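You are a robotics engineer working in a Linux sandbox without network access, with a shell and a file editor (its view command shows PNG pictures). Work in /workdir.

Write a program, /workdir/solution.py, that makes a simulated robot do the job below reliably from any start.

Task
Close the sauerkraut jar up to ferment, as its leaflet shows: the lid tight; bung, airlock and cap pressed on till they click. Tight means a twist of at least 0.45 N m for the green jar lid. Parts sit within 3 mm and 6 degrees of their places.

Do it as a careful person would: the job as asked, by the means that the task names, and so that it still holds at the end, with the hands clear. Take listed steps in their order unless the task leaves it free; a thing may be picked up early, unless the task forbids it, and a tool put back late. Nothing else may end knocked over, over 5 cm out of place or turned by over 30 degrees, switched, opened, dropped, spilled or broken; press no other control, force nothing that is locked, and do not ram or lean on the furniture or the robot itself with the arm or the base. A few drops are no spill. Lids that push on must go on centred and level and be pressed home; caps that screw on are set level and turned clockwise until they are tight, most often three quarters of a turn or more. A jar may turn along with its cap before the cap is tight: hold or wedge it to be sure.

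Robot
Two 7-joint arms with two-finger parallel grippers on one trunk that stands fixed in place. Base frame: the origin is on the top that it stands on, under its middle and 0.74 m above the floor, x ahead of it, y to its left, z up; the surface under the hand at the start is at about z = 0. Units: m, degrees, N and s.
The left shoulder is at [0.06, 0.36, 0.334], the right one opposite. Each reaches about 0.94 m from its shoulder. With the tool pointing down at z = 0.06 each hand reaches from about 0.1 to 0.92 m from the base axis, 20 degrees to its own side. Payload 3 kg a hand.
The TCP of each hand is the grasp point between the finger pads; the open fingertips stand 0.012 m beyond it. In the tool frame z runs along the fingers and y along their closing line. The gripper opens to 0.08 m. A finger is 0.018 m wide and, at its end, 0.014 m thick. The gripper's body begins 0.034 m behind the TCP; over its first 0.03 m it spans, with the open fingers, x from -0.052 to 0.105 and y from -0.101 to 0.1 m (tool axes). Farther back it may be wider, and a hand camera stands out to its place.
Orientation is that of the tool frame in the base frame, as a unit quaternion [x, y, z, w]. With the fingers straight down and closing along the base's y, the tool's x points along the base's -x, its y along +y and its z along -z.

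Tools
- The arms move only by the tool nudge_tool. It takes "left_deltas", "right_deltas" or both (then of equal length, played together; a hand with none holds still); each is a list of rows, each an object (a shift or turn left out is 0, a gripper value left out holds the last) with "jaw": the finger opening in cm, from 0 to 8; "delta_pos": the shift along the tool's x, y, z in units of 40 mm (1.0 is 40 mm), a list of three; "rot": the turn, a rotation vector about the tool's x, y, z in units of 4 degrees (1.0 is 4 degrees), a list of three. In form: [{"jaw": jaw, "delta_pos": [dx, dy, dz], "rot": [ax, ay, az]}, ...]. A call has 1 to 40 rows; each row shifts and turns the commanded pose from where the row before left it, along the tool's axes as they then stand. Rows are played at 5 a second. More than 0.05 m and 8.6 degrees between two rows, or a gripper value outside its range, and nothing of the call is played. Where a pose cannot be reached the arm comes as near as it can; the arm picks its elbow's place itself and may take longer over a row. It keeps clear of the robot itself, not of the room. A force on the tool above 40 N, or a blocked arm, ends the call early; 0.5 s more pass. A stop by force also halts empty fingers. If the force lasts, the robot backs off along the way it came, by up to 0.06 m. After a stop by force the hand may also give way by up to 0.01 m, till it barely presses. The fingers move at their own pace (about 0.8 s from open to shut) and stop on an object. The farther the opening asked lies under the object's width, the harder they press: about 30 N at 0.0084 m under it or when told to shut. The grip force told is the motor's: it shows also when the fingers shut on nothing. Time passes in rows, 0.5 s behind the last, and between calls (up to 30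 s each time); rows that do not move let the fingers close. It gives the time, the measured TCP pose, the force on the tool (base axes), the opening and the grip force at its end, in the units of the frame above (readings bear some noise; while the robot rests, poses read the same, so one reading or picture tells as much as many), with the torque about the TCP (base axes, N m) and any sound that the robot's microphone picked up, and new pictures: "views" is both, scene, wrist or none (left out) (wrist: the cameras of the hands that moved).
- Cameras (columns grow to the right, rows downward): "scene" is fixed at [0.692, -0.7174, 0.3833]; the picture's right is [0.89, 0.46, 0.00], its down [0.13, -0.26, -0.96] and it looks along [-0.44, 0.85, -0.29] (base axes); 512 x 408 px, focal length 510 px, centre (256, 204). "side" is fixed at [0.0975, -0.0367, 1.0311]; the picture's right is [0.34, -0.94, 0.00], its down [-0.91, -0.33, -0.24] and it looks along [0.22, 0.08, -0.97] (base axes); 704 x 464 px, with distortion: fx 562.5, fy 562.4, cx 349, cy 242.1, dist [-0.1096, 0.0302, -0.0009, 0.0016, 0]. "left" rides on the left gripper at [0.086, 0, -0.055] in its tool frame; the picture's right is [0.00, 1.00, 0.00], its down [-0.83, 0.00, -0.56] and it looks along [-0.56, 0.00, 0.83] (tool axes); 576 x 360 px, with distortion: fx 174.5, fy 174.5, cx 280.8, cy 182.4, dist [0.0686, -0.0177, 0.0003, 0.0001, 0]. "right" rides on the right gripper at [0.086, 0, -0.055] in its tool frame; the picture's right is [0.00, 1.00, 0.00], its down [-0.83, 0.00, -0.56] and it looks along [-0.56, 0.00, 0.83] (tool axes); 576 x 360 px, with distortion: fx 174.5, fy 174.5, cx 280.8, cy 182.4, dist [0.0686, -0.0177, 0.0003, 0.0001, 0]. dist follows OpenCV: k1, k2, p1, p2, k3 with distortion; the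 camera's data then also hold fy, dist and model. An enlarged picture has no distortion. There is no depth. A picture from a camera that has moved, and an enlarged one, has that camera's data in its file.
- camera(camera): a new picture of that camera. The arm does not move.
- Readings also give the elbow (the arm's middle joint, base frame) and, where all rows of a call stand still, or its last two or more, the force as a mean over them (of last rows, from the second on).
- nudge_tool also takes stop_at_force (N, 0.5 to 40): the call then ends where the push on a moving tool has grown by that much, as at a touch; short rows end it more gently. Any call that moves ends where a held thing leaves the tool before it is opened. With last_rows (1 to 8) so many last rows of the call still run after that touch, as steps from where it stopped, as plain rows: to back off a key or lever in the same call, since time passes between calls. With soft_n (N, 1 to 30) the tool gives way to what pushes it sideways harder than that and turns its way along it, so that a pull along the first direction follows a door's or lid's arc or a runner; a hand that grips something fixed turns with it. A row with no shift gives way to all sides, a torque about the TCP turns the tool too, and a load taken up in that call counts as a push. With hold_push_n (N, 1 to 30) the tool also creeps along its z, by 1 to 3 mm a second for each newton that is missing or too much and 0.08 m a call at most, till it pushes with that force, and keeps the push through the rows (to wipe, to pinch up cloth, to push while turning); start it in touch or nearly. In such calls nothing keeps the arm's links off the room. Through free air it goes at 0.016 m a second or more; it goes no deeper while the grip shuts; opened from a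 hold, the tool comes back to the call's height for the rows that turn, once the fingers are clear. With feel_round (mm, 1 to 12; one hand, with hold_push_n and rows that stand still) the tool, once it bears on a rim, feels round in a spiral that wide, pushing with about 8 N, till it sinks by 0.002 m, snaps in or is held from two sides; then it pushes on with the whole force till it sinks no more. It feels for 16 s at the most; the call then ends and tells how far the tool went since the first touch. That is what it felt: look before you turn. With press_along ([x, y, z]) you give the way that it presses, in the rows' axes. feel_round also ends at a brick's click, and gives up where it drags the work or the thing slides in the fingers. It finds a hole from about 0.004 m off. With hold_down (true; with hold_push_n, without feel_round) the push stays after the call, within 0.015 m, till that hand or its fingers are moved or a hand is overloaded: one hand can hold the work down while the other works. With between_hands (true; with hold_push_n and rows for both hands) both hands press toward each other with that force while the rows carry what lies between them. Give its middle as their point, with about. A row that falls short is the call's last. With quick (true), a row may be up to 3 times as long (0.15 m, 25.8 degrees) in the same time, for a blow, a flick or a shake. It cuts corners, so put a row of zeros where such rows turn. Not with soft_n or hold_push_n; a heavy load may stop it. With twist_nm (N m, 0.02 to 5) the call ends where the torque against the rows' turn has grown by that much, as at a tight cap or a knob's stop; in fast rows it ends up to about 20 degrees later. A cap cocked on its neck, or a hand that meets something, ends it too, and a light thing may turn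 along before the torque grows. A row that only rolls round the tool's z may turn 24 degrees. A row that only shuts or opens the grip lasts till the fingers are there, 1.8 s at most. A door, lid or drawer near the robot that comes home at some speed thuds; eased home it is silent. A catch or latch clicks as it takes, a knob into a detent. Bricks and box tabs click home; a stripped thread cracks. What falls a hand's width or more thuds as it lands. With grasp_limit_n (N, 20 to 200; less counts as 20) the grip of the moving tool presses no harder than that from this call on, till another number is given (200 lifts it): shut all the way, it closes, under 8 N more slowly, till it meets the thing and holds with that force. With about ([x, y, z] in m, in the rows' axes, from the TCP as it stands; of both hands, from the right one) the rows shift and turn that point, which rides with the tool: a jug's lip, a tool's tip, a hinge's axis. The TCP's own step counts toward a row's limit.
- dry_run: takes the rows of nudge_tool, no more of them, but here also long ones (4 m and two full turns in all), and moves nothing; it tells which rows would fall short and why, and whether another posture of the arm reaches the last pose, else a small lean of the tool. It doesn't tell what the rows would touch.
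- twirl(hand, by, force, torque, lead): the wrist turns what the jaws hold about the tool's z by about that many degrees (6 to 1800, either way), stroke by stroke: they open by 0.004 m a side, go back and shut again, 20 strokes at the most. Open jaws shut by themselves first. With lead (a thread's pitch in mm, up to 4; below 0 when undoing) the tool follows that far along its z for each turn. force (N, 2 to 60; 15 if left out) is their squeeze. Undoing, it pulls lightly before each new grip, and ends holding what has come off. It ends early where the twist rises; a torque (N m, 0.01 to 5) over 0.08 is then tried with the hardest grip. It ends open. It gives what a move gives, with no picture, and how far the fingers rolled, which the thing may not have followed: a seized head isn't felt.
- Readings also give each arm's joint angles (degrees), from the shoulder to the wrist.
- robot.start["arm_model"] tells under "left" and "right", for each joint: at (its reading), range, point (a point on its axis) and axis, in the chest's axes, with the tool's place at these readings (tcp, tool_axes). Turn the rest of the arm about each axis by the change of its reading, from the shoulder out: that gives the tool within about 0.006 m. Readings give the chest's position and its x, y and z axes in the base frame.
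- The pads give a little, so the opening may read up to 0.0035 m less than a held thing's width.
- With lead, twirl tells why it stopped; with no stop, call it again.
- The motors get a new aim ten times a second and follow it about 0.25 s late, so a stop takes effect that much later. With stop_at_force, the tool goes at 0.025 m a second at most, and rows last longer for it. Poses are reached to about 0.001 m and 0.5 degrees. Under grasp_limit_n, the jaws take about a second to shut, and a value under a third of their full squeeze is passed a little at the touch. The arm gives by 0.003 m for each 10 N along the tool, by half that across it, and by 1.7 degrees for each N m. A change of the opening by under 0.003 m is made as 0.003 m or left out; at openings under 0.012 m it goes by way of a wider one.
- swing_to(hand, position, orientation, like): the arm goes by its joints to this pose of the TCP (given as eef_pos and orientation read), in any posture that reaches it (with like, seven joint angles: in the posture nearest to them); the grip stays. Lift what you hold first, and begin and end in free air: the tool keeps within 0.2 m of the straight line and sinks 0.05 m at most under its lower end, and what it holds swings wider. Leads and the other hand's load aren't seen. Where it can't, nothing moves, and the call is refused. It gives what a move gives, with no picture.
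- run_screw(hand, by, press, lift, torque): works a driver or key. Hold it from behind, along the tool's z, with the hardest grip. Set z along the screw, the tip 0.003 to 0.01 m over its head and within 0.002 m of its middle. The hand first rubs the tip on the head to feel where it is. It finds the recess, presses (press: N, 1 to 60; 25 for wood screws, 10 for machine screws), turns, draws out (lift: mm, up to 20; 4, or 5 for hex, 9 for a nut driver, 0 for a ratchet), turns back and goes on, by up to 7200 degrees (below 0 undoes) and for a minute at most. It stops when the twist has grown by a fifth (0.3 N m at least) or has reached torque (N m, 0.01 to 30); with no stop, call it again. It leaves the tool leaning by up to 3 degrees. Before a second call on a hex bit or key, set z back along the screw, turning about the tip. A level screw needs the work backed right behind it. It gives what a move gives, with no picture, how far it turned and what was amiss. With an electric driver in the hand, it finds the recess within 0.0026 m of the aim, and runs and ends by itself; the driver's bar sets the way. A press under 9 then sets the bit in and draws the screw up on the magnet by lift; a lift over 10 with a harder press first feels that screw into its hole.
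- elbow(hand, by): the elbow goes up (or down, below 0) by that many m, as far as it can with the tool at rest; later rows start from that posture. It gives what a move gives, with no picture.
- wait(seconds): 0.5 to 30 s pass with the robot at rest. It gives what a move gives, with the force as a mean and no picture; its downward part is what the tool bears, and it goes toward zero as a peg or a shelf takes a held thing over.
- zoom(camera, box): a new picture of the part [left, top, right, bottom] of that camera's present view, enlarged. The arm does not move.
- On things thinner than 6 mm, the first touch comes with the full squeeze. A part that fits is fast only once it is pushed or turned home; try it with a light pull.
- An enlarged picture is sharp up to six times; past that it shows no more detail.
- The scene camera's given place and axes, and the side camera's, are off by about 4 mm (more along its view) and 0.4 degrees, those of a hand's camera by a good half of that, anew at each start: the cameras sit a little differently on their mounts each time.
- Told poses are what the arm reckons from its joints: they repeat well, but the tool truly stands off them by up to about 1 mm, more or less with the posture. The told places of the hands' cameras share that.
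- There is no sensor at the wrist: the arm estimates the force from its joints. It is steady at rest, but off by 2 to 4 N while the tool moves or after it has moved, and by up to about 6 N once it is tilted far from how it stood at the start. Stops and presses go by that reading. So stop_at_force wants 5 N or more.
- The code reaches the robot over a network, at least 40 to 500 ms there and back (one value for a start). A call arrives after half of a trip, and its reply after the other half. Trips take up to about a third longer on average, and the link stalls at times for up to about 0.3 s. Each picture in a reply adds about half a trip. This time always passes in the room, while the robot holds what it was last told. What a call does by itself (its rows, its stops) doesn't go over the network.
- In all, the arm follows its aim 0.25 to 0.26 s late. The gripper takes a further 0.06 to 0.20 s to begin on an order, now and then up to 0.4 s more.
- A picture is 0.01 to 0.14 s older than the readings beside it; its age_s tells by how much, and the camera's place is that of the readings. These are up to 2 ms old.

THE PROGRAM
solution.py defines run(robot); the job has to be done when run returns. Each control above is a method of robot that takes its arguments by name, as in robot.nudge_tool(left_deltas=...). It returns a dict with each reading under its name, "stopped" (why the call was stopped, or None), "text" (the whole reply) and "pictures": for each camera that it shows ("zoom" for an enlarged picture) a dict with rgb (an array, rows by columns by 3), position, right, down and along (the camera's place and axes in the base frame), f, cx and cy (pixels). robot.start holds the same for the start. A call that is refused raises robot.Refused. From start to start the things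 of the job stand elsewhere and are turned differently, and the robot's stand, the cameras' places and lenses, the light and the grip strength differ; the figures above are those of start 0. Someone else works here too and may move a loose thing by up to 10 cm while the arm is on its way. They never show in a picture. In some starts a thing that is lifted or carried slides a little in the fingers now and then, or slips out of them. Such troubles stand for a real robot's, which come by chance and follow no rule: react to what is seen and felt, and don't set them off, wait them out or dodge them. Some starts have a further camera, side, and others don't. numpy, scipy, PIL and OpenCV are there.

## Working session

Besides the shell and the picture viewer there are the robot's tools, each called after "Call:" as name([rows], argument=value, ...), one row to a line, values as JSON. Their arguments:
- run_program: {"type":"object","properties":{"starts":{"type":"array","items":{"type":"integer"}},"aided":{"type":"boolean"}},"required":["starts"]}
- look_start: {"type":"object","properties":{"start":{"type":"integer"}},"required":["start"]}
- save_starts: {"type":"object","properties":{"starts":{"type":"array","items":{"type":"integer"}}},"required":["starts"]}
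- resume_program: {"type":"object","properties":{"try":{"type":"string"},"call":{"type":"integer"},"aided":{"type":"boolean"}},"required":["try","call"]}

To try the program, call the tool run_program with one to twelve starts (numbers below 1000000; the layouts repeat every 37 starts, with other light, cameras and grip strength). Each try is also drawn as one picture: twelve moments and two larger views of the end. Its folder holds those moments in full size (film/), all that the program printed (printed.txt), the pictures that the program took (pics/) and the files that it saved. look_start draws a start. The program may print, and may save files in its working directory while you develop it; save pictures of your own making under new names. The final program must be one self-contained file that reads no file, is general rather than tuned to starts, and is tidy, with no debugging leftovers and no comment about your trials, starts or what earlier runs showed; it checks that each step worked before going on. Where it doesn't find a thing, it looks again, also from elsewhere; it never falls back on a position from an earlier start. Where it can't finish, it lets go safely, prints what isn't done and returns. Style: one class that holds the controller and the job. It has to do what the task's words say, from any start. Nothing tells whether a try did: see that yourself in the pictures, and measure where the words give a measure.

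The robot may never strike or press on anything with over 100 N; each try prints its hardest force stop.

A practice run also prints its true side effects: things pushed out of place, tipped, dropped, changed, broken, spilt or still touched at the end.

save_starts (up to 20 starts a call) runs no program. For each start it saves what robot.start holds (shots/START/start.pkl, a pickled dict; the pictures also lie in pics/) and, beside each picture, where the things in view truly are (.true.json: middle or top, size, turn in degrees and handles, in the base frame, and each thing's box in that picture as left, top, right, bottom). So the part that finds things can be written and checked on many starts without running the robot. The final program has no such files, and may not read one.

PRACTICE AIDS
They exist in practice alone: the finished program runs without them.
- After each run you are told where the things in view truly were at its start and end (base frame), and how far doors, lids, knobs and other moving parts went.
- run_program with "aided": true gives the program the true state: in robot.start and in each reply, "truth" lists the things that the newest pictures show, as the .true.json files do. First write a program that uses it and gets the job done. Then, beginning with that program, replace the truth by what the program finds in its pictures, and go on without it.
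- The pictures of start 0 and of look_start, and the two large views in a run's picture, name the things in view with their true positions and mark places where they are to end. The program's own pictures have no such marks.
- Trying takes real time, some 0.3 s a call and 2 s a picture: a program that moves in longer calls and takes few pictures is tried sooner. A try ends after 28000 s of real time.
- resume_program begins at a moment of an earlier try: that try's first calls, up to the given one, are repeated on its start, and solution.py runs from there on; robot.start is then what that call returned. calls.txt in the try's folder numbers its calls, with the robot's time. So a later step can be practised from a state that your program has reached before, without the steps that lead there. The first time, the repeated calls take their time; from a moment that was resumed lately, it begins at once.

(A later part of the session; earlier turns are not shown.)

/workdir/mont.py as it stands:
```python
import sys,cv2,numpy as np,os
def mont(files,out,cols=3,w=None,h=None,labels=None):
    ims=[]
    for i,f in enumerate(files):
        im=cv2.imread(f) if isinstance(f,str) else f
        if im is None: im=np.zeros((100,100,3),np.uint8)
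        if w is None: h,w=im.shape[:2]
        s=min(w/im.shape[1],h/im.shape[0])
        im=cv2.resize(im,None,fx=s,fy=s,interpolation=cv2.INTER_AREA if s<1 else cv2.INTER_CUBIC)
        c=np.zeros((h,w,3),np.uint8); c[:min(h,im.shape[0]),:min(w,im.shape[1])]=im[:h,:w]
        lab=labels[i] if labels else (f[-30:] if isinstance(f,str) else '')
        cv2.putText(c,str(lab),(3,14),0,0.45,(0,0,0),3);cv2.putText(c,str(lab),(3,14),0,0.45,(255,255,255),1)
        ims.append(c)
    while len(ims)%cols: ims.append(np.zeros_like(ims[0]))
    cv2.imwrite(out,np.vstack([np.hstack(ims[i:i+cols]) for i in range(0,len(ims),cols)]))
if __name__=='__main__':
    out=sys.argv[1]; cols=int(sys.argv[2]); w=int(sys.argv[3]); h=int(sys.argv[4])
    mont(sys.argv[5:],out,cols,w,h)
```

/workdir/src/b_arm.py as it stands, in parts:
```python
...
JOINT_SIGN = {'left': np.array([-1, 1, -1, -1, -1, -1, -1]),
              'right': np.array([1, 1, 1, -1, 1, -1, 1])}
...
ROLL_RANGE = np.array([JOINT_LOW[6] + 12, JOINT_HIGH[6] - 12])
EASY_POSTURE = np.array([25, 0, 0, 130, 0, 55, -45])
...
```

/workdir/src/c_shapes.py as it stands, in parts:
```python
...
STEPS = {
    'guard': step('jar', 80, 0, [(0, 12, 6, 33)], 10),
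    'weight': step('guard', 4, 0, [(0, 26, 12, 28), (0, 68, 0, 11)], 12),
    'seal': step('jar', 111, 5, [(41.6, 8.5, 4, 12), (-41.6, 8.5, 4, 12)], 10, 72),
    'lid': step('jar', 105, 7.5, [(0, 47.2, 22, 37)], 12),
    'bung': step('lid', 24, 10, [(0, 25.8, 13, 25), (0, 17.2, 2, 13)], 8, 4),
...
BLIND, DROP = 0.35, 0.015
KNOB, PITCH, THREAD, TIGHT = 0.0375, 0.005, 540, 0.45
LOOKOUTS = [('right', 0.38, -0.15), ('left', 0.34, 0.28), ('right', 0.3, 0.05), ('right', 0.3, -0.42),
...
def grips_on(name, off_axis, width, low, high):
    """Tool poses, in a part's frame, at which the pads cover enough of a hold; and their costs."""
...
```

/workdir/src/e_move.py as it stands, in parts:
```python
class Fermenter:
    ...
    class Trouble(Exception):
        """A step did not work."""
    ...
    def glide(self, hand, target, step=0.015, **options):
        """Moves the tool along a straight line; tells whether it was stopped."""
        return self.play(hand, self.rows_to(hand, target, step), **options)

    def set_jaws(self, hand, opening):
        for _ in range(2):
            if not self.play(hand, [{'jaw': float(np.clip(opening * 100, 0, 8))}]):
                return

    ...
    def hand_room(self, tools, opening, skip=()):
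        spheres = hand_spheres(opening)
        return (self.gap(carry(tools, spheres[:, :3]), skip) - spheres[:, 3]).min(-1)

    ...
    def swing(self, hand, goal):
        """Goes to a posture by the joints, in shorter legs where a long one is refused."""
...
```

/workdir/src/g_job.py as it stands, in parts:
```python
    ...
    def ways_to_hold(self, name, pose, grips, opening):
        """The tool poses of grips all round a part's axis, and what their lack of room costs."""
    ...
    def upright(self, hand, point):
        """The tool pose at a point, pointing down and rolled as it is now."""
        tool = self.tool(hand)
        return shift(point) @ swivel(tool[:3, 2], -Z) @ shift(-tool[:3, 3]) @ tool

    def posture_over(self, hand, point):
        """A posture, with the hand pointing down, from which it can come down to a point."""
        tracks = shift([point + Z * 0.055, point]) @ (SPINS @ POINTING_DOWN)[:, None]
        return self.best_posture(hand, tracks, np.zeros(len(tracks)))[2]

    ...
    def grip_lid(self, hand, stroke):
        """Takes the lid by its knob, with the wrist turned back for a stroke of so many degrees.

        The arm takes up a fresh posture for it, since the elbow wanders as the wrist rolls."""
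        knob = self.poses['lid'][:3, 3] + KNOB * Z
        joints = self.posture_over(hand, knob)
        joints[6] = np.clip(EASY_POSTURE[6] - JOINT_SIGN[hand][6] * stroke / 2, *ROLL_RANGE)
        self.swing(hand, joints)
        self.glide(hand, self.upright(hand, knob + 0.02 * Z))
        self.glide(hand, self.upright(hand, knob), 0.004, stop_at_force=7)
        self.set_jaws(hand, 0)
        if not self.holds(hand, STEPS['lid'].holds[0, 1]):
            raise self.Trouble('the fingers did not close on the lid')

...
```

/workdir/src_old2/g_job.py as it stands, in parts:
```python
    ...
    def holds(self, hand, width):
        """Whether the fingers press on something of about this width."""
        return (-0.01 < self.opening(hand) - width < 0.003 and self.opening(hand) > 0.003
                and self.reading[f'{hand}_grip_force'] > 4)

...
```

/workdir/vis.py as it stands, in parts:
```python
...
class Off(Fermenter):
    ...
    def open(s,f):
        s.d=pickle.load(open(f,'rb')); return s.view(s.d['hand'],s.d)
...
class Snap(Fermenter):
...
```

```bash
cd /workdir; cat dev/log.py; cat lg sm; cat vis.py; for d in runs/071_start*; do echo == $d; grep "@ var" $d/log.txt | cut -c1-170 | grep -E "var [12]" ; done | head -130
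```

```text
# ---------------- development wrapper ----------------
import pickle,time,sys,traceback
NAMES={'jar':'sauerkraut jar','guard':'cabbage guard','weight':'stoneware weight','seal':'jar seal','lid':'green jar lid','bung':'rubber bung','body':'airlock body','bell':'airlock bell','cap':'airlock cap','large board':'jar parts board','small board':'airlock board','leaflet':'fermenting jar leaflet'}
np.set_printoptions(precision=1,suppress=True,linewidth=200)
class Proxy:
    def __init__(p,robot): p.r=robot; p.n=0; p.start=robot.start; p.Refused=robot.Refused; p.truth={}; p.off=np.zeros(2); p.note(robot.start)
    def note(p,r):
        for t in r.get('truth') or []:
            o=p.truth.get(t['name']); p.truth[t['name']]=t
            if o and np.linalg.norm(np.subtract(o['centre'],t['centre']))>0.004 and 's' in p.__dict__:
                k=[k for k in NAMES if NAMES[k]==t['name']][0]
                if not (p.s.load and p.s.load.name==k) and not (k in STEPS and o['centre'][2]>0.1): p.s.log('!! MOVED',k,o['centre'],o['tilt'],'->',t['centre'],t['tilt'])
        if 's' in p.__dict__ and 'guard' in p.s.stack and r.get('truth') and NAMES['guard'] in p.truth:
            o=np.round(np.subtract(p.truth[NAMES['guard']]['centre'],p.truth[NAMES['jar']]['centre'])[:2]*1000)
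            if np.abs(o-p.off).max()>1.5: p.off=o; p.s.log('!! GUARD',o)
    def __getattr__(p,k):
        def f(**a):
            try: r=getattr(p.r,k)(**a)
            except p.Refused as e: p.s.log('   refused',k,a.get('hand'),np.array(a.get('like',0)),str(e)[:130]); raise
            p.n+=1; p.note(r); return r
        return f
STATE=('hand','thread_left','clicked','camera','wood','poses','stack','load','unseen_height')
class Dev(Fermenter):
    def __init__(s,robot):
        Fermenter.__init__(s,Proxy(robot)); s.nv=0; s.troubles=[]; s.g=open('swings.txt','w'); s.robot.s=s; s.f=open('log.txt','w')
    def log(s,*a): print('[%d %.0f]'%(s.robot.n,s.reading['clock']),*a,file=s.f,flush=True)
    def mark(s,t): s.log('*',t)
    def state(s): return pickle.loads(pickle.dumps({k:getattr(s,k) for k in STATE}))
    def snap(s,tag):
        pickle.dump(dict(s.state(),reading={k:v for k,v in s.reading.items() if k!='pictures'},lens={h:{k:v for k,v in s.lens[h].items()} for h in HANDS}),open('s%03d_%s.pkl'%(s.robot.n,tag),'wb'))
    def call(s,control,**a):
        r=Fermenter.call(s,control,**a)
        if control=='swing_to': print(s.robot.n,a['hand'],np.array(a['like']),s.joints(a['hand']),file=s.g,flush=True)
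        h=a.get('hand') or ('left' if 'left_deltas' in a else 'right')
        extra=[l[:260] for l in r['text'].split('\n') if l.strip() and not l.startswith(('clock','stops so far','head pan','left_','right_','chest','left joints','right joints','stopped'))]
        if r['stopped'] or extra or 'hold_push_n' in a: s.log('  ',control,h,{k:v for k,v in a.items() if 'deltas' not in k and k not in('position','orientation','like')},(r['stopped'] or '')[:70],extra,'F',s.force(h),'T',r[h+'_torque'],'at',s.tool(h)[:3,3]*1000,*((s.opening(h),r[h+'_grip_force']) if 'left the' in (r['stopped'] or '') else ()))
        return r
    def view(s,hand,shot):
        v=Fermenter.view(s,hand,shot); v.n=s.nv
        v.d=dict(shot,hand=hand,tool=s.tool(hand),opening=s.opening(hand),joints={h:s.joints(h) for h in HANDS},truth=dict(s.robot.truth),state=s.state())
        pickle.dump(v.d,open('v%03d.pkl'%s.nv,'wb')); s.nv+=1
        return v
    def best_fit(s,view,name,guesses,slack):
        t0=time.process_time(); r=p,sup,fill=Fermenter.best_fit(s,view,name,guesses,slack); ok=sup+fill/5>0.72
        by=sys._getframe(2).f_code.co_name
        view.d.update(name=name,guesses=guesses,slack=slack,result=p if ok else None,by=by); pickle.dump(view.d,open('v%03d.pkl'%view.n,'wb'))
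        c=carry(p,SHAPES[name].middle[None])[0]; t=s.robot.truth.get(NAMES.get(name))
        if SHAPES[name].table is None: c=p[:3,3]; t=t and dict(t,centre=[*t['centre'][:2],0])
        s.log('v%d'%view.n,by,name,'OK' if ok else 'NO','sup %.2f fill %.2f'%(sup,fill),'at',c*1000,'tilt %.1f'%angle_between(p[:3,2],Z),*(('err',(c-t['centre'])*1000,t['tilt']) if t else ()),'%.1fs'%(time.process_time()-t0))
        return r
    def take(s,name,grip,tries):
        s.snap('take_'+name); s.log('take',name,grip.hand,'tcp',grip.pose[:3,3]*1000,'tilt %d'%round(np.degrees(np.arctan2(-grip.pose[2,0],-grip.pose[2,2]))),'open',grip.opening,grip.joints)
        Fermenter.take(s,name,grip,tries); s.log('held',s.opening(grip.hand),s.reading[grip.hand+'_grip_force'])
    def check_load(s):
        old=s.load.pose; Fermenter.check_load(s); m=SHAPES[s.load.name].middle[None]
        s.log('  in hand moved',(carry(s.load.pose,m)-carry(old,m))[0]*1000,turn_of(swivel(old[:3,2],s.load.pose[:3,2])))
    def let_go(s):
        s.log('* let go',np.array(s.off_seat(s.load.name))*[1000,1000,1]); Fermenter.let_go(s)
    def seen_on_seat(s,hand,name):
        r=Fermenter.seen_on_seat(s,hand,name); s.log('* off seat',name,r,np.array(s.off_seat(name))*[1000,1000,1]); return r
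    def centre(s,hand,name):
        s.log('* centre',name,*s.bell(name)); n=s.robot.n; Fermenter.centre(s,hand,name)
        if n!=s.robot.n: s.log('* centred',name,*s.bell(name))
    def bell(s,k):
        T=s.robot.truth; h=SHAPES[k].height; o=(carry(s.poses[k],Z[None]*h)[0]-s.seat(k,h)[:3,3])*1000
        return (o,'true',np.subtract(T[NAMES[k]]['centre'],T[NAMES['body' if k=='bell' else 'jar']]['centre'])[:2]*1000,T[NAMES[k]]['tilt']) if T else (o,)
    def run_down(s,hand,push):
        s.tw=[]; r=Fermenter.run_down(s,hand,push); s.log('* run down',r,round(s.thread_left),s.force(hand)); return r
    def screw_on(s,hand):
        if s.robot.truth: s.peek(hand)
        Fermenter.screw_on(s,hand)
        if s.robot.truth: s.peek(hand)
    def bear_on(s,hand,n):
        Fermenter.bear_on(s,hand,n)
        if sys._getframe(1).f_code.co_name=='press': k=s.stack[-1]; s.log('* press',s.force(hand),'%.1f'%(1000*(s.tool(hand)[2,3]-0.012-SHAPES[k].height-s.seat(k)[2,3])))
    def twist(s,hand):
        t=Fermenter.twist(s,hand); s.tw.append('%d/%d/%d'%(round(t*100),s.force(hand)[2],np.hypot(*s.force(hand)[:2]))); return t
    def yaws(s):
        if not s.robot.truth: return ''
        s.robot.camera(camera='scene'); T=s.robot.truth; return 'jar %d rel %d'%(T[NAMES['jar']]['yaw'],(T[NAMES['jar']]['yaw']-T[NAMES['lid']]['yaw'])%360)
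    def grip_lid(s,hand,stroke):
        s.log('* grip lid',round(s.thread_left),s.yaws()); Fermenter.grip_lid(s,hand,stroke)
    def twist_tight(s,hand,push):
        s.tw=[]; r=Fermenter.twist_tight(s,hand,push); s.log('* TWIST',r,len(s.tw),' '.join(s.tw[-12:]),'z %.1f'%(s.tool(hand)[2,3]*1000),s.yaws()); return r
    def peek(s,hand):
        tool=s.tool(hand); top=s.poses['lid'][:3,3]+0.037*Z
        s.glide(hand,shift(top+0.075*Z-s.eye(hand)[:3,3]+0.03*Z)@tool); s.glide(hand,shift(top+0.075*Z-s.eye(hand)[:3,3])@s.tool(hand),0.008)
        v=s.picture(hand,top-0.02*Z,0.014); g=s.poses['jar']@shift(Z*.08)
        lid,sup0=fit_edges(v,lambda p:s.edges(v,'lid',p),s.poses['lid'],Z*.03,np.array([.002,.002,.001,.2,.2,.2]),(14,7,3)); old=s.poses['lid']; s.poses['lid']=lid
        p,sup=max((fit_edges(v,lambda p:s.edges(v,'guard',p),shift(o)@g,Z*.033,np.array([.004,.004,.0005,.2,.2,.2]),(14,7,3)) for o in np.transpose(grid([-.002,0,.002],[-.002,0,.002],[0]))),key=lambda r:r[1].mean())
        s.poses['lid']=old; T=s.robot.truth
        s.log('* PEEK v%d'%v.n,(carry(p,Z[None]*.033)[0]-carry(lid,Z[None]*.03)[0])[:2]*1000,'%.2f %.2f'%(sup.mean(),sup0.mean()),T and np.subtract(T[NAMES['guard']]['centre'],T[NAMES['jar']]['centre'])[:2]*1000)
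        s.lift(hand,0.03); s.glide(hand,tool)
    def lay_anew(s,name):
        s.log('* LAY ANEW',name); Fermenter.lay_anew(s,name)
    def add(s,name):
        s.snap('add_'+name); s.log('=== add',name)
        try: Fermenter.add(s,name)
        except Exception as e:
            s.log('* TROUBLE',repr(e)[:200],'' if isinstance(e,s.Trouble) else traceback.format_exc()[-600:]); s.troubles.append(str(e)[:60]); raise
        final(s,[k for k in ('guard','weight',name) if k in s.stack],False)
def run(robot):
    s=Dev(robot)
    try: MAIN(s)
    except Exception as e:
        s.log(traceback.format_exc()[-500:]); s.snap('fail'); print('FAILED',repr(e))
    final(s); print(s.troubles)
def final(s,names=STEPS,pic=True):
    if not s.robot.truth: return
    if pic: s.robot.camera(camera='scene')
    T=s.robot.truth; j=np.array(T[NAMES['jar']]['centre'])
    s.log('FINAL' if pic else 'now',' '.join('%s %s t%d'%(k,np.int32(np.round((T[NAMES[k]]['centre']-j*[1,1,0])*1000)),T[NAMES[k]]['tilt']) for k in dict.fromkeys(names) if NAMES[k] in T))
def MAIN(s): s.run()
#!/bin/bash
# lg [run prefix] : prints a log compactly
d=$(ls -d /workdir/runs/${1:-}* | tail -1); [ -d /workdir/runs/$1 ] && d=/workdir/runs/$1; echo $d; grep -v ' search ' $d/log.txt | sed 's/nudge_tool//; s/.press_along[^]]*]//; s/ hand): the force on the tool changed.*mu[ch ]* / F /; s/(left\|(right//; s/ \[\] / /' | cut -c1-${2:-250}
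#!/bin/bash
# sm RUN : short summary of each start of a run
for d in /workdir/runs/$1_*; do echo "## $(basename $d)"; grep -E "TROUBLE|refused|MOVED|PEEK|TWIST|FINAL|LAY|centred|passed its limit|left the|Error|run down False" $d/log.txt | sed 's/nudge_tool//' | cut -c1-${2:-210}; done
import glob,pickle,sys,time,os
exec(''.join(open('/workdir/src/'+f).read() for f in sorted(os.listdir('/workdir/src'))))
sys.path.insert(0,'/workdir')
from mont import mont
np.set_printoptions(precision=2,suppress=True,linewidth=170)
NAMES={'jar':'sauerkraut jar','guard':'cabbage guard','weight':'stoneware weight','seal':'jar seal','lid':'green jar lid','bung':'rubber bung','body':'airlock body','bell':'airlock bell','cap':'airlock cap','large board':'jar parts board','small board':'airlock board','leaflet':'fermenting jar leaflet'}
class Off(Fermenter):
    def __init__(s):
        Fermenter.__init__(s,SimpleNamespace(start={'pictures':{}})); s.unseen_height=0
    def tool(s,h): return s.d['tool']
    def opening(s,h): return s.d['opening']
    def joints(s,h): return s.d['joints'][h]
    def open(s,f):
        s.d=pickle.load(open(f,'rb')); return s.view(s.d['hand'],s.d)
def draw(view,pts,sup=None,im=None,z=1):
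    im=cv2.resize(np.uint8(view.rgb[:,:,::-1]),None,fx=z,fy=z,interpolation=cv2.INTER_CUBIC) if im is None else im
    for i,p in enumerate(project(view,pts)[0]):
        c=(255,0,255) if sup is None or len(sup)!=len(pts) else ((0,255,0) if sup[i]>0.5 else (255,0,0))
        cv2.circle(im,tuple(np.int32(np.clip((p+0.5)*z-0.5,-9999,9999)*16)),16,c,-1,cv2.LINE_AA,4)
    return im
def truth_poses(d,name):
    t=d['truth'].get(NAMES[name]); sh=SHAPES[name]; c=np.array(t['centre'])
    heads=[0] if t['tilt'] in(0,180) else np.arange(0,360,15 if t['tilt']>45 else 45)
    return [shift(c)@turn(Z,a)@turn(Y,t['tilt'])@shift(-Z*sh.height/2) for a in heads]
def best_fit(o,v,name,guesses,slack=(.003,)*3+(5,5,5),reaches=(14,7,3)):
    sh=SHAPES[name]; mid=Z*sh.height/2
    R=[fit_edges(v,lambda p:o.edges(v,name,p),g,mid,np.array(slack),reaches) for g in guesses]
    return max(R,key=lambda r:(r[1]-0.4).sum())
def finger_mount(run,hand):
    f=glob.glob(run+'/v%s_fingers.pkl'%('00' if hand=='right' else '13'))[0]
    o=Off(); v=o.open(f); T=o.d['tool']; P,D=pad_edges(o.d['opening'])
    p,sup=fit_edges(v,lambda p:(carry(p,P),D@p[:3,:3].T),T,np.zeros(3),[.005]*3+[.01]*3,(24,12,6,3))
    return local(T,p[:3,3])
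def crop(im,v,c,rad,z):
    p,dp=project(v,c); r=rad*v.focal/dp*z; p=p*z
    M=np.array([[200/r,0,200-p[0]*200/r],[0,200/r,200-p[1]*200/r]]); return cv2.warpAffine(im,M,(400,400),flags=cv2.INTER_AREA)
class Snap(Fermenter):
    def __init__(s,f):
        d=pickle.load(open(glob.glob(f)[0],'rb')); Fermenter.__init__(s,SimpleNamespace(start=dict(d['reading'],pictures=d['lens']))); s.__dict__.update(d)
== runs/071_start1
[286 354] @ var 1 ga 79 op 46.6 gf 36 tl 21 True n 13 end 6 slip 0.2 g [0. 0.] []
[307 374] @ var 2 ga 80 op 66.6 gf 1 tl 20 True n 8 end 6 slip 0.2 g [ 0. -1.] []
[387 449] @ var 1 ga 80 op 46.6 gf 36 tl 17 True n 8 end 6 slip 0.2 g [1. 0.] []
[410 471] @ var 2 ga 90 op 65.5 gf 0 tl 13 True n 10 end 6 slip 0.1 g [ 0. -1.] []
[482 538] @ var 1 ga 62 op 47.5 gf 37 tl -4 True n 5 end 6 slip 0.1 g [ 2. -1.] []
[503 557] @ var 2 ga 46 op 66.4 gf 0 tl 14 True n 6 end 6 slip 0.1 g [ 3. -1.] []
[584 634] @ var 1 ga 49 op 46.6 gf 37 tl 15 True n 10 end 6 slip 0.2 g [3. 0.] []
[606 655] @ var 2 ga 31 op 66.4 gf 0 tl 23 True n 9 end 6 slip 0.1 g [2. 0.] []
== runs/071_start10
[283 360] @ var 1 ga 93 op 47.4 gf 27 tl 27 True n 12 end 6 slip 0.4 g [-1.  1.] []
[306 382] @ var 2 ga 93 op 65.5 gf 0 tl 23 True n 8 end 6 slip 0.0 g [-1.  1.] []
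[392 469] @ var 1 ga 101 op 46.6 gf 27 tl -6 True n 6 end 6 slip 0.4 g [0. 1.] []
[417 494] @ var 2 ga 103 op 65.9 gf 0 tl 16 True n 9 end 6 slip 0.1 g [1. 1.] []
[488 565] @ var 1 ga 73 op 46.2 gf 27 tl 13 True n 8 end 6 slip 0.3 g [2. 0.] []
[511 587] @ var 2 ga 80 op 66.2 gf 0 tl 21 True n 9 end 6 slip 0.4 g [3. 0.] []
[592 669] @ var 1 ga 73 op 46.2 gf 27 tl 17 True n 8 end 6 slip 0.2 g [1. 0.] []
[615 692] @ var 2 ga 81 op 66.2 gf 0 tl 19 True n 10 end 6 slip 0.1 g [1. 0.] []
== runs/071_start12
[255 316] @ var 1 ga 59 op 47.4 gf 40 tl 26 True n 16 end 6 slip 0.1 g [ 2. -1.] []
[274 333] @ var 2 ga 64 op 66.2 gf 0 tl 25 True n 6 end 6 slip 0.0 g [ 2. -1.] []
[352 408] @ var 1 ga 64 op 47.4 gf 39 tl -4 True n 10 end 6 slip 0.1 g [ 2. -1.] [('MAIN', 40)]
[371 425] @ var 2 ga 54 op 66.2 gf 0 tl -5 True n 4 end 6 slip 0.0 g [3. 0.] []
[443 494] @ var 1 ga 9 op 46.9 gf 40 tl 14 True n 6 end 5 slip 0.2 g [3. 2.] []
[465 514] @ var 2 ga 1 op 65.8 gf 0 tl 23 True n 8 end 5 slip -0.1 g [3. 2.] []
[542 587] @ var 1 ga 36 op 47.1 gf 40 tl 3 True n 6 end 6 slip 0.1 g [4. 3.] [('MAIN', 41)]
[561 604] @ var 2 ga 172 op 66.0 gf 0 tl -3 True n 6 end 5 slip 0.0 g [2. 4.] []
== runs/071_start14
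[259 347] @ var 2 ga 131 op 66.2 gf 0 tl 25 True n 6 end 5 slip 0.1 g [ 0. -1.] []
[320 407] @ var 1 ga 105 op 46.1 gf 34 tl 24 True n 5 end 5 slip 0.1 g [ 1. -1.] []
[338 425] @ var 2 ga 101 op 66.0 gf 0 tl 25 True n 6 end 5 slip 0.1 g [ 1. -1.] []
[402 489] @ var 1 ga 98 op 47.0 gf 34 tl 24 True n 7 end 6 slip 0.3 g [0. 0.] []
[425 512] @ var 2 ga 106 op 66.0 gf 0 tl 15 True n 9 end 5 slip 0.1 g [1. 0.] []
[494 581] @ var 1 ga 119 op 47.5 gf 34 tl 20 True n 6 end 5 slip 0.1 g [ 1. -1.] []
[515 602] @ var 2 ga 104 op 66.5 gf 0 tl 20 True n 6 end 6 slip 0.1 g [ 1. -1.] []
[579 666] @ var 1 ga 103 op 46.4 gf 34 tl 21 True n 6 end 5 slip 0.0 g [ 3. -1.] []
== runs/071_start15
[234 352] @ var 2 ga 67 op 66.0 gf 0 tl 26 True n 8 end 5 slip 0.1 g [ 0. -3.] []
[304 436] @ var 1 ga 66 op 47.3 gf 38 tl -5 True n 10 end 6 slip 0.1 g [ 1. -2.] []
[327 464] @ var 2 ga 71 op 66.3 gf 0 tl 24 True n 7 end 6 slip 0.1 g [ 1. -2.] []
[409 562] @ var 1 ga 88 op 47.3 gf 38 tl 5 True n 10 end 6 slip 0.6 g [ 1. -3.] []
[437 596] @ var 2 ga 58 op 66.3 gf 0 tl 17 True n 14 end 6 slip 0.3 g [ 0. -2.] []
[514 687] @ var 1 ga 100 op 46.6 gf 38 tl -2 True n 8 end 6 slip 0.2 g [ 2. -1.] []
[540 718] @ var 2 ga 76 op 65.6 gf 0 tl 20 True n 11 end 6 slip 0.1 g [ 1. -2.] []
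[626 822] @ var 1 ga 39 op 46.9 gf 38 tl 21 True n 7 end 5 slip 0.3 g [ 2. -2.] []
== runs/071_start16
[251 408] @ var 1 ga 137 op 46.1 gf 32 tl 25 True n 6 end 5 slip 0.1 g [-1.  0.] []
[273 436] @ var 2 ga 154 op 66.2 gf 0 tl 24 True n 8 end 5 slip 0.1 g [0. 0.] []
[346 529] @ var 1 ga 133 op 46.1 gf 32 tl 29 True n 4 end 4 slip 0.2 g [0. 0.] []
[370 559] @ var 2 ga 133 op 66.2 gf 0 tl 20 True n 10 end 6 slip 0.1 g [0. 0.] []
[444 652] @ var 1 ga 164 op 46.1 gf 32 tl 15 True n 9 end 6 slip 0.1 g [0. 0.] [('MAIN', 44)]
[463 676] @ var 2 ga 158 op 66.2 gf 0 tl -6 True n 6 end 5 slip 0.0 g [-1.  0.] []
[547 783] @ var 1 ga 173 op 47.2 gf 32 tl 18 True n 10 end 6 slip 0.3 g [2. 2.] []
[570 812] @ var 2 ga 163 op 66.2 gf 0 tl 16 True n 8 end 5 slip 0.3 g [2. 2.] []
== runs/071_start17
[243 397] @ var 1 ga 89 op 47.4 gf 32 tl 26 True n 5 end 5 slip 0.0 g [0. 0.] []
[268 429] @ var 2 ga 97 op 65.3 gf 0 tl 24 True n 12 end 5 slip -0.1 g [0. 0.] []
[340 518] @ var 1 ga 99 op 47.0 gf 32 tl -4 True n 5 end 6 slip 0.1 g [-1.  0.] []
[359 541] @ var 2 ga 105 op 65.9 gf 0 tl -1 True n 6 end 6 slip 0.1 g [-1.  0.] []
[434 635] @ var 1 ga 97 op 47.4 gf 32 tl 20 True n 7 end 6 slip 0.2 g [-1.  0.] []
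[453 659] @ var 2 ga 93 op 66.2 gf 0 tl 20 True n 7 end 6 slip 0.1 g [-1.  0.] []
[527 752] @ var 1 ga 59 op 47.4 gf 33 tl 20 True n 9 end 5 slip 0.1 g [0. 0.] []
[549 779] @ var 2 ga 55 op 66.6 gf 0 tl 26 True n 7 end 5 slip 0.1 g [0. 0.] []
== runs/071_start18
[279 357] @ var 1 ga 73 op 46.2 gf 39 tl 20 True n 12 end 6 slip 0.3 g [0. 0.] []
[310 388] @ var 2 ga 95 op 66.2 gf 0 tl 13 False n 16 end 5 slip 0.1 g [1. 0.] []
[383 459] @ var 1 ga 32 op 47.4 gf 39 tl -5 True n 8 end 5 slip -0.1 g [1. 0.] []
[407 482] @ var 2 ga 42 op 66.2 gf 0 tl 17 True n 9 end 6 slip -0.2 g [1. 0.] []
[482 556] @ var 1 ga 22 op 47.0 gf 39 tl -5 True n 7 end 5 slip 0.0 g [2. 3.] []
[510 583] @ var 2 ga 161 op 65.5 gf 0 tl -4 True n 16 end 5 slip 0.2 g [1. 3.] []
[628 704] @ var 1 ga 176 op 0.0 gf 26 tl -4 False n 40 end 4 slip 0.1 g [1. 0.] []
[668 744] @ var 2 ga 141 op 65.9 gf 0 tl -4 False n 27 end 4 slip 1.1 g [ 1. -1.] []
== runs/071_start19
[248 353] @ var 2 ga 83 op 65.8 gf 0 tl 24 True n 9 end 7 slip 0.0 g [0. 0.] []
[310 416] @ var 1 ga 71 op 46.5 gf 35 tl -6 True n 2 end 5 slip 0.0 g [2. 0.] []
[334 441] @ var 2 ga 51 op 66.6 gf 0 tl 27 True n 8 end 6 slip 0.1 g [2. 0.] []
[415 525] @ var 1 ga 57 op 47.3 gf 35 tl 19 True n 7 end 6 slip 0.2 g [2. 0.] []
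[436 547] @ var 2 ga 86 op 66.3 gf 0 tl 13 True n 7 end 6 slip 0.1 g [2. 0.] []
[508 622] @ var 1 ga 55 op 47.3 gf 35 tl -5 True n 6 end 6 slip 0.1 g [1. 1.] [('MAIN', 47)]
[525 639] @ var 2 ga 92 op 66.3 gf 0 tl -6 True n 4 end 7 slip 0.0 g [1. 1.] []
[597 713] @ var 1 ga 69 op 46.8 gf 35 tl 19 True n 6 end 6 slip 0.1 g [1. 1.] []
== runs/071_start20
[235 288] @ var 1 ga 110 op 46.6 gf 43 tl 25 True n 8 end 7 slip 0.4 g [1. 0.] []
[259 310] @ var 2 ga 102 op 66.2 gf 0 tl 23 True n 8 end 7 slip 0.1 g [1. 0.] []
[345 391] @ var 1 ga 115 op 47.3 gf 43 tl 17 True n 8 end 6 slip 0.5 g [1. 0.] []
[368 412] @ var 2 ga 117 op 66.0 gf 0 tl 27 True n 9 end 6 slip 0.2 g [ 1. -1.] []
[448 486] @ var 1 ga 114 op 47.1 gf 43 tl 6 True n 11 end 6 slip 0.2 g [2. 0.] []
[470 506] @ var 2 ga 114 op 66.0 gf 0 tl 20 True n 7 end 6 slip 0.1 g [2. 0.] []
[535 564] @ var 1 ga 140 op 46.6 gf 43 tl -4 True n 5 end 6 slip 0.2 g [3. 1.] []
[558 586] @ var 2 ga 90 op 65.6 gf 0 tl 15 True n 8 end 6 slip 0.1 g [3. 1.] []
== runs/071_start22
[308 469] @ var 1 ga 100 op 47.0 gf 28 tl 18 True n 6 end 5 slip 0.2 g [ 0. -1.] []
[334 500] @ var 2 ga 114 op 65.9 gf 0 tl 21 True n 13 end 5 slip 0.3 g [ 0. -1.] []
[417 602] @ var 1 ga 98 op 47.0 gf 28 tl 0 True n 12 end 6 slip 0.2 g [ 0. -1.] []
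[450 641] @ var 2 ga 103 op 66.2 gf 0 tl 18 True n 19 end 5 slip 0.0 g [ 0. -1.] []
[529 738] @ var 1 ga 101 op 46.6 gf 28 tl -5 True n 10 end 5 slip 0.1 g [ 2. -1.] []
[552 765] @ var 2 ga 92 op 65.5 gf 0 tl -5 True n 9 end 5 slip -0.1 g [2. 0.] []
[623 852] @ var 1 ga 69 op 47.0 gf 28 tl -4 True n 5 end 5 slip -0.1 g [3. 0.] []
[643 875] @ var 2 ga 47 op 65.9 gf 0 tl 10 True n 7 end 5 slip 0.1 g [3. 1.] []
== runs/071_start7
[269 388] @ var 1 ga 85 op 47.3 gf 36 tl 22 True n 6 end 6 slip 0.2 g [0. 1.] []
[289 410] @ var 2 ga 104 op 66.1 gf 0 tl 17 True n 7 end 6 slip 0.1 g [0. 1.] []
[356 485] @ var 1 ga 87 op 47.4 gf 35 tl 22 True n 5 end 6 slip 0.1 g [0. 1.] []
[378 510] @ var 2 ga 79 op 66.1 gf 0 tl 24 True n 9 end 6 slip 0.3 g [0. 1.] []
[457 599] @ var 1 ga 109 op 46.5 gf 36 tl 18 True n 7 end 5 slip 0.1 g [0. 1.] []
[482 626] @ var 2 ga 86 op 66.5 gf 0 tl 17 True n 10 end 5 slip 0.1 g [0. 1.] []
[552 705] @ var 1 ga 106 op 46.0 gf 36 tl 26 True n 8 end 6 slip 0.1 g [0. 0.] []
[573 728] @ var 2 ga 94 op 66.1 gf 0 tl 16 True n 6 end 6 slip 0.1 g [0. 0.] []
```

```bash
cd /workdir; cp -r src src_old5; python - <<'E'
import re
p='src/g_job.py'; s=open(p).read()
old=s[s.index('        The arm takes up a fresh posture for it'):s.index("            raise self.Trouble('the fingers did not close on the lid')")]
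new='''        The fingertips stand on the lid, so that no push can make them slip. The arm takes up a
        fresh posture for each stroke, since the elbow wanders as the wrist rolls."""
        knob, width = self.poses['lid'][:3, 3] + KNOB * Z, STEPS['lid'].holds[0, 1]
        joints = self.posture_over(hand, knob + 0.005 * Z)
        joints[6] = np.clip(EASY_POSTURE[6] - JOINT_SIGN[hand][6] * stroke / 2, *ROLL_RANGE)
        self.swing(hand, joints)
        self.set_jaws(hand, width + 0.009)
        self.glide(hand, self.upright(hand, knob + 0.025 * Z))
        self.glide(hand, self.upright(hand, knob + 0.003 * Z), 0.004, stop_at_force=7)
        self.glide(hand, self.upright(hand, knob), 0.001, stop_at_force=9)
        self.set_jaws(hand, 0)
        if not self.holds(hand, width):
'''
s=s.replace(old,new); open(p,'w').write(s)
p='src/c_shapes.py'; s=open(p).read(); s=s.replace('= 0.0375, 0.005','= 0.0325, 0.005'); open(p,'w').write(s)
E
for n in 14 19 22 16; do echo == $n; grep -B8 -A3 TROUBLE runs/071_start$n/log.txt | grep -v " search " | cut -c1-220; done
```

```text
== 14
[136 187] * off seat seal True [0.2 5.5 0.4]
[146 200] * press [ 0.9  0.2 26.5] 0.4
[149 204] now guard [ 0  0 97] t0 weight [ 0  0 98] t0 seal [  0   0 117] t0
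[149 204] === add lid
[152 207] v42 inspect lid OK sup 0.92 fill 0.64 at [372.5 261.9  27.6] tilt 0.1 err [-0.5 -0.1 -0.4] 0 0.8s
[152 207] take lid left tcp [ 0.   0.  34.4] tilt 0 open 0.0592 [ 22.7  -7.8  -6.  169.1  -2.9  18.7 -44. ]
[155 211] v43 take lid OK sup 0.90 fill 0.57 at [372.7 262.   27.6] tilt 0.1 err [-0.3 -0.  -0.4] 0 0.1s
[157 212] !! MOVED lid [0.373, 0.262, 0.028] 0 -> [0.385, 0.34, 0.028] 0
[160 220] * TROUBLE Trouble('the fingers did not close on the lid') 
[162 222] === add lid
[165 225] v44 inspect lid NO sup 0.33 fill -0.32 at [376.9 291.1  58.7] tilt 90.7 err [ -8.1 -48.9  30.7] 0 0.8s
== 19
[121 177] * off seat seal True [1.1 5.5 0.5]
[131 190] * press [-1.4  1.3 25.4] 0.6
[134 194] now guard [ 0  0 97] t0 weight [ 0  0 98] t0 seal [  0  -1 117] t0
[134 194] === add lid
[137 197] v40 inspect lid OK sup 0.91 fill 0.68 at [359.2 168.7  27.8] tilt 0.2 err [ 0.2 -0.3 -0.2] 0 0.8s
[137 197] take lid left tcp [ 0.   0.  34.4] tilt 0 open 0.0592 [  15.4   -4.1   18.2  164.4    3.7   19.3 -110. ]
[140 201] v41 take lid OK sup 0.90 fill 0.52 at [358.7 168.9  27.9] tilt 0.1 err [-0.3 -0.1 -0.1] 0 0.1s
[142 203] !! MOVED lid [0.359, 0.169, 0.028] 0 -> [0.346, 0.231, 0.028] 0
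[145 210] * TROUBLE Trouble('the fingers did not close on the lid') 
[147 213] === add lid
[150 216] v42 inspect lid NO sup 0.19 fill -0.08 at [367.8 200.3  64.4] tilt 88.6 err [ 21.8 -30.7  36.4] 0 0.8s
== 22
[101 168] * off seat weight True [0.4 0.7 0.3]
[101 168] * centre weight [ 0.  -0.3  0.7] true [0. 0.] 0
[101 168] now guard [-1  0 97] t0 weight [ 0  0 98] t0
[101 168] === add seal
[106 179] v38 inspect seal OK sup 0.94 fill 0.41 at [464.8 337.3  12. ] tilt 9.7 err [-1.2 -0.7 -1. ] 10 0.3s
[106 179] take seal left tcp [-41.6   1.1  16. ] tilt 0 open 0.0205 [  8.3   5.7  -0.2 153.   20.5  26.4 -26. ]
[109 183] v39 take seal OK sup 0.95 fill 0.38 at [465.2 337.5  12.1] tilt 9.6 err [-0.8 -0.5 -0.9] 10 0.1s
[111 186] !! MOVED seal [0.466, 0.338, 0.013] 10 -> [0.547, 0.328, 0.006] 0
[114 194] * TROUBLE Trouble('the fingers did not close on the seal') 
[116 198] === add seal
[119 200] v40 inspect seal NO sup 0.27 fill -0.71 at [464.1 366.6   0.2] tilt 7.8 err [-82.9  38.6  -5.8] 0 0.3s
== 16
[107 179] * centre weight [-1.   0.3  0.6] true [0. 1.] 0
[107 179] now guard [ 0  0 97] t0 weight [ 0  1 98] t0
[107 179] === add seal
[111 188] v37 inspect seal OK sup 0.91 fill 0.43 at [422.7 353.8  12.2] tilt 10.0 err [ 0.7 -0.2 -0.8] 10 0.3s
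[111 188] take seal left tcp [ 29.1 -29.7  16. ] tilt 0 open 0.0205 [  7.4   1.4  -0.8 159.   19.4  26.2 -20. ]
[112 188] !! MOVED seal [0.422, 0.354, 0.013] 10 -> [0.444, 0.368, 0.011] 8
[113 192] !! MOVED seal [0.444, 0.368, 0.011] 8 -> [0.466, 0.381, 0.011] 7
[114 193] v38 take seal NO sup 0.32 fill -0.52 at [448.5 373.7  11.7] tilt 8.1 err [-17.5  -7.3   0.7] 7 0.1s
[114 193] * TROUBLE Trouble('the seal is not where it was') 
[114 193] === add seal
[117 197] v39 inspect seal NO sup 0.30 fill -0.57 at [446.5 369.    5.9] tilt 11.9 err [-19.5 -12.   -5.1] 7 0.3s
```

```bash
cd /workdir; ls runs/067_start7/*.pkl | grep /s; grep -v " search " runs/067_start7/log.txt | tail -22 | cut -c1-200; ls runs/067_start7 | grep -v pkl; ls shots/7/pics
```

```text
runs/067_start7/s033_add_guard.pkl
runs/067_start7/s038_take_guard.pkl
runs/067_start7/s067_add_weight.pkl
runs/067_start7/s072_take_weight.pkl
runs/067_start7/s095_add_seal.pkl
runs/067_start7/s098_take_seal.pkl
runs/067_start7/s133_add_lid.pkl
runs/067_start7/s136_take_lid.pkl
runs/067_start7/s196_x.pkl
runs/067_start7/s200_x.pkl
runs/067_start7/s209_x.pkl
runs/067_start7/s240_add_bung.pkl
runs/067_start7/s246_take_bung.pkl
runs/067_start7/s256_add_bung.pkl
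runs/067_start7/s266_take_bung.pkl
runs/067_start7/s303_add_body.pkl
runs/067_start7/s309_add_body.pkl
runs/067_start7/s312_add_body.pkl
runs/067_start7/s316_add_body.pkl
runs/067_start7/s319_add_body.pkl
runs/067_start7/s322_add_body.pkl
runs/067_start7/s325_add_body.pkl
runs/067_start7/s328_add_body.pkl
[316 494] * TROUBLE Trouble('the body cannot be gripped as it lies') 
[316 494] === add body
[319 507] v71 inspect body OK sup 0.80 fill 0.86 at [ 493.1 -169.2   17.6] tilt 90.5 err [-0.9 -0.2 -0.4] 91 0.7s
[319 507] * LAY ANEW body
[319 507] * TROUBLE Trouble('the body cannot be gripped as it lies') 
[319 507] === add body
[322 521] v72 inspect body OK sup 0.77 fill 0.86 at [ 493.1 -169.1   17.6] tilt 90.6 err [-0.9 -0.1 -0.4] 91 0.7s
[322 521] * LAY ANEW body
[322 521] * TROUBLE Trouble('the body cannot be gripped as it lies') 
[322 521] === add body
[325 536] v73 inspect body OK sup 0.83 fill 0.85 at [ 493.4 -169.9   17.3] tilt 90.4 err [-0.6 -0.9 -0.7] 91 0.8s
[325 536] * LAY ANEW body
[325 536] * TROUBLE Trouble('the body cannot be gripped as it lies') 
[325 536] === add body
[328 549] v74 inspect body OK sup 0.79 fill 0.86 at [ 492.8 -169.4   17.3] tilt 90.5 err [-1.2 -0.4 -0.7] 91 0.7s
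[328 549] * LAY ANEW body
[328 549] * TROUBLE Trouble('the body cannot be gripped as it lies') 
[328 549] === add body
[331 563] v75 inspect body OK sup 0.83 fill 0.85 at [ 492.9 -169.2   18. ] tilt 90.4 err [-1.1 -0.2 -0. ] 91 0.8s
[331 563] * LAY ANEW body
[331 563] * TROUBLE Trouble('the body cannot be gripped as it lies') 
[335 582] FINAL guard [-1  0 97] t0 weight [-1 -1 98] t0 seal [  0   1 117] t0 lid [  0   0 124] t0 bung [  0   0 143] t1 body [ 153 -173   18] t91 bell [  56 -152   27] t0 cap [ -41 -278   14] t23
calls.txt
film
film.png
log.txt
pics
printed.txt
solution.py
swings.txt
000_left.json
000_left.png
000_left.true.json
000_right.json
000_right.png
000_right.true.json
000_scene.json
000_scene.png
000_scene.true.json
000_side.json
000_side.png
000_side.true.json
```

```bash
cd /workdir; cat > t7.py <<'E'
from vis import *
s=Snap('runs/067_start7/s309_add_body.pkl')
for k,p in s.poses.items(): print(k,p[:3,3]*1000,p[:3,2], np.degrees(np.arctan2(p[1,0],p[0,0])))
name='body'; pose=s.poses[name]
for hold in STEPS[name].holds:
    grips,tilts,costs=grips_on(name,*hold)
    for play in (0.012,0.005):
        takes,tc=s.ways_to_hold(name,pose,grips,hold[1]+play)
        for t in np.unique(tilts):
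            m=tilts==t
            T=takes[m].reshape(-1,4,4); ok=T[:,2,2]<0.1
            r=s.hand_room(T[ok],hold[1]+play,(name,)) if ok.any() else np.array([-1])
            print(play,t,m.sum(),np.isfinite(tc[m]).sum(),'%.1f'%(r.max()*1000))
E
python t7.py; python - <<'E'
import cv2,pickle
d=pickle.load(open('/workdir/runs/067_start7/v071.pkl','rb')); a=d['rgb'][:,:,::-1]
d=pickle.load(open('/workdir/runs/067_start7/v000.pkl','rb')); b=pickle.load(open('/workdir/runs/067_start7/v001.pkl','rb'))['rgb'][:,:,::-1]
c=cv2.imread('/workdir/shots/7/pics/000_scene.png')
import numpy as np
h=lambda im: cv2.resize(im,(int(im.shape[1]*450/im.shape[0]),450))
cv2.imwrite('/workdir/m.png',np.hstack([h(a),h(b),h(c)]))
E
```

```text
leaflet [619.09 -71.68   0.2 ] [-0. -0.  1.] -5.133428432693343
jar [340.79   4.92  -0.14] [ 0. -0.  1.] -0.078347346698536
cap [ 300.94 -273.26    6.57] [-0.   -0.39  0.92] -110.93467293042737
bell [ 398.24 -149.21    7.91] [-0.01  0.    1.  ] 0.0011312015997056073
body [ 492.14 -130.93   18.61] [ 0.02 -1.   -0.01] 151.06128619544097
small board [ 355.77 -191.31   -0.82] [0. 0. 1.] 0.15356850998132682
stand [ 396.   -231.22    9.02] [-0.  0.  1.] -0.10571289562242074
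large board [309.56 250.16  -1.12] [ 0. -0.  1.] 81.74637943631433
guard [340.87   4.86  79.86] [-0. -0.  1.] 1.5755854793996867e-05
weight [340.87   4.86  83.86] [0. 0. 1.] 0.0
seal [340.97   4.71 110.86] [0. 0. 1.] 0.0
lid [340.94   4.87 104.86] [-0. -0.  1.] -4.6847934668090585e-05
bung [340.92   4.82 128.86] [0. 0. 1.] 0.0
0.012 -165 18 0 -53.7
0.012 -150 32 0 -41.3
0.012 -135 47 0 -16.8
0.012 -120 62 0 -11.8
0.012 -105 60 0 -7.0
0.012 -90 60 0 -5.6
0.012 -75 61 0 -6.6
0.012 -60 54 0 -16.9
0.012 -45 47 0 -22.7
0.012 -30 44 0 -28.4
0.012 -15 51 0 -32.9
0.012 0 50 0 -40.1
0.012 15 51 0 -55.4
0.012 30 44 0 -43.4
0.012 45 48 0 -22.9
0.012 60 62 0 -15.5
0.012 75 61 0 -6.6
0.012 90 60 0 -5.6
0.012 105 60 0 -7.0
0.012 120 51 0 -11.8
0.012 135 32 0 -16.8
0.012 150 27 0 -21.2
0.012 165 18 0 -30.3
0.012 180 15 0 -47.3
0.005 -165 18 0 -53.7
0.005 -150 32 0 -41.3
0.005 -135 47 0 -16.8
0.005 -120 62 0 -11.8
0.005 -105 60 0 -5.3
0.005 -90 60 0 -3.8
0.005 -75 61 0 -5.1
0.005 -60 54 0 -16.9
0.005 -45 47 0 -22.7
0.005 -30 44 0 -28.4
0.005 -15 51 0 -32.9
0.005 0 50 0 -40.1
0.005 15 51 0 -55.4
0.005 30 44 0 -43.4
0.005 45 48 0 -22.9
0.005 60 62 0 -15.5
0.005 75 61 0 -5.1
0.005 90 60 0 -3.8
0.005 105 60 0 -5.3
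0.005 120 51 0 -11.8
0.005 135 32 0 -16.8
0.005 150 27 0 -21.2
0.005 165 18 0 -30.3
0.005 180 15 0 -47.3
```

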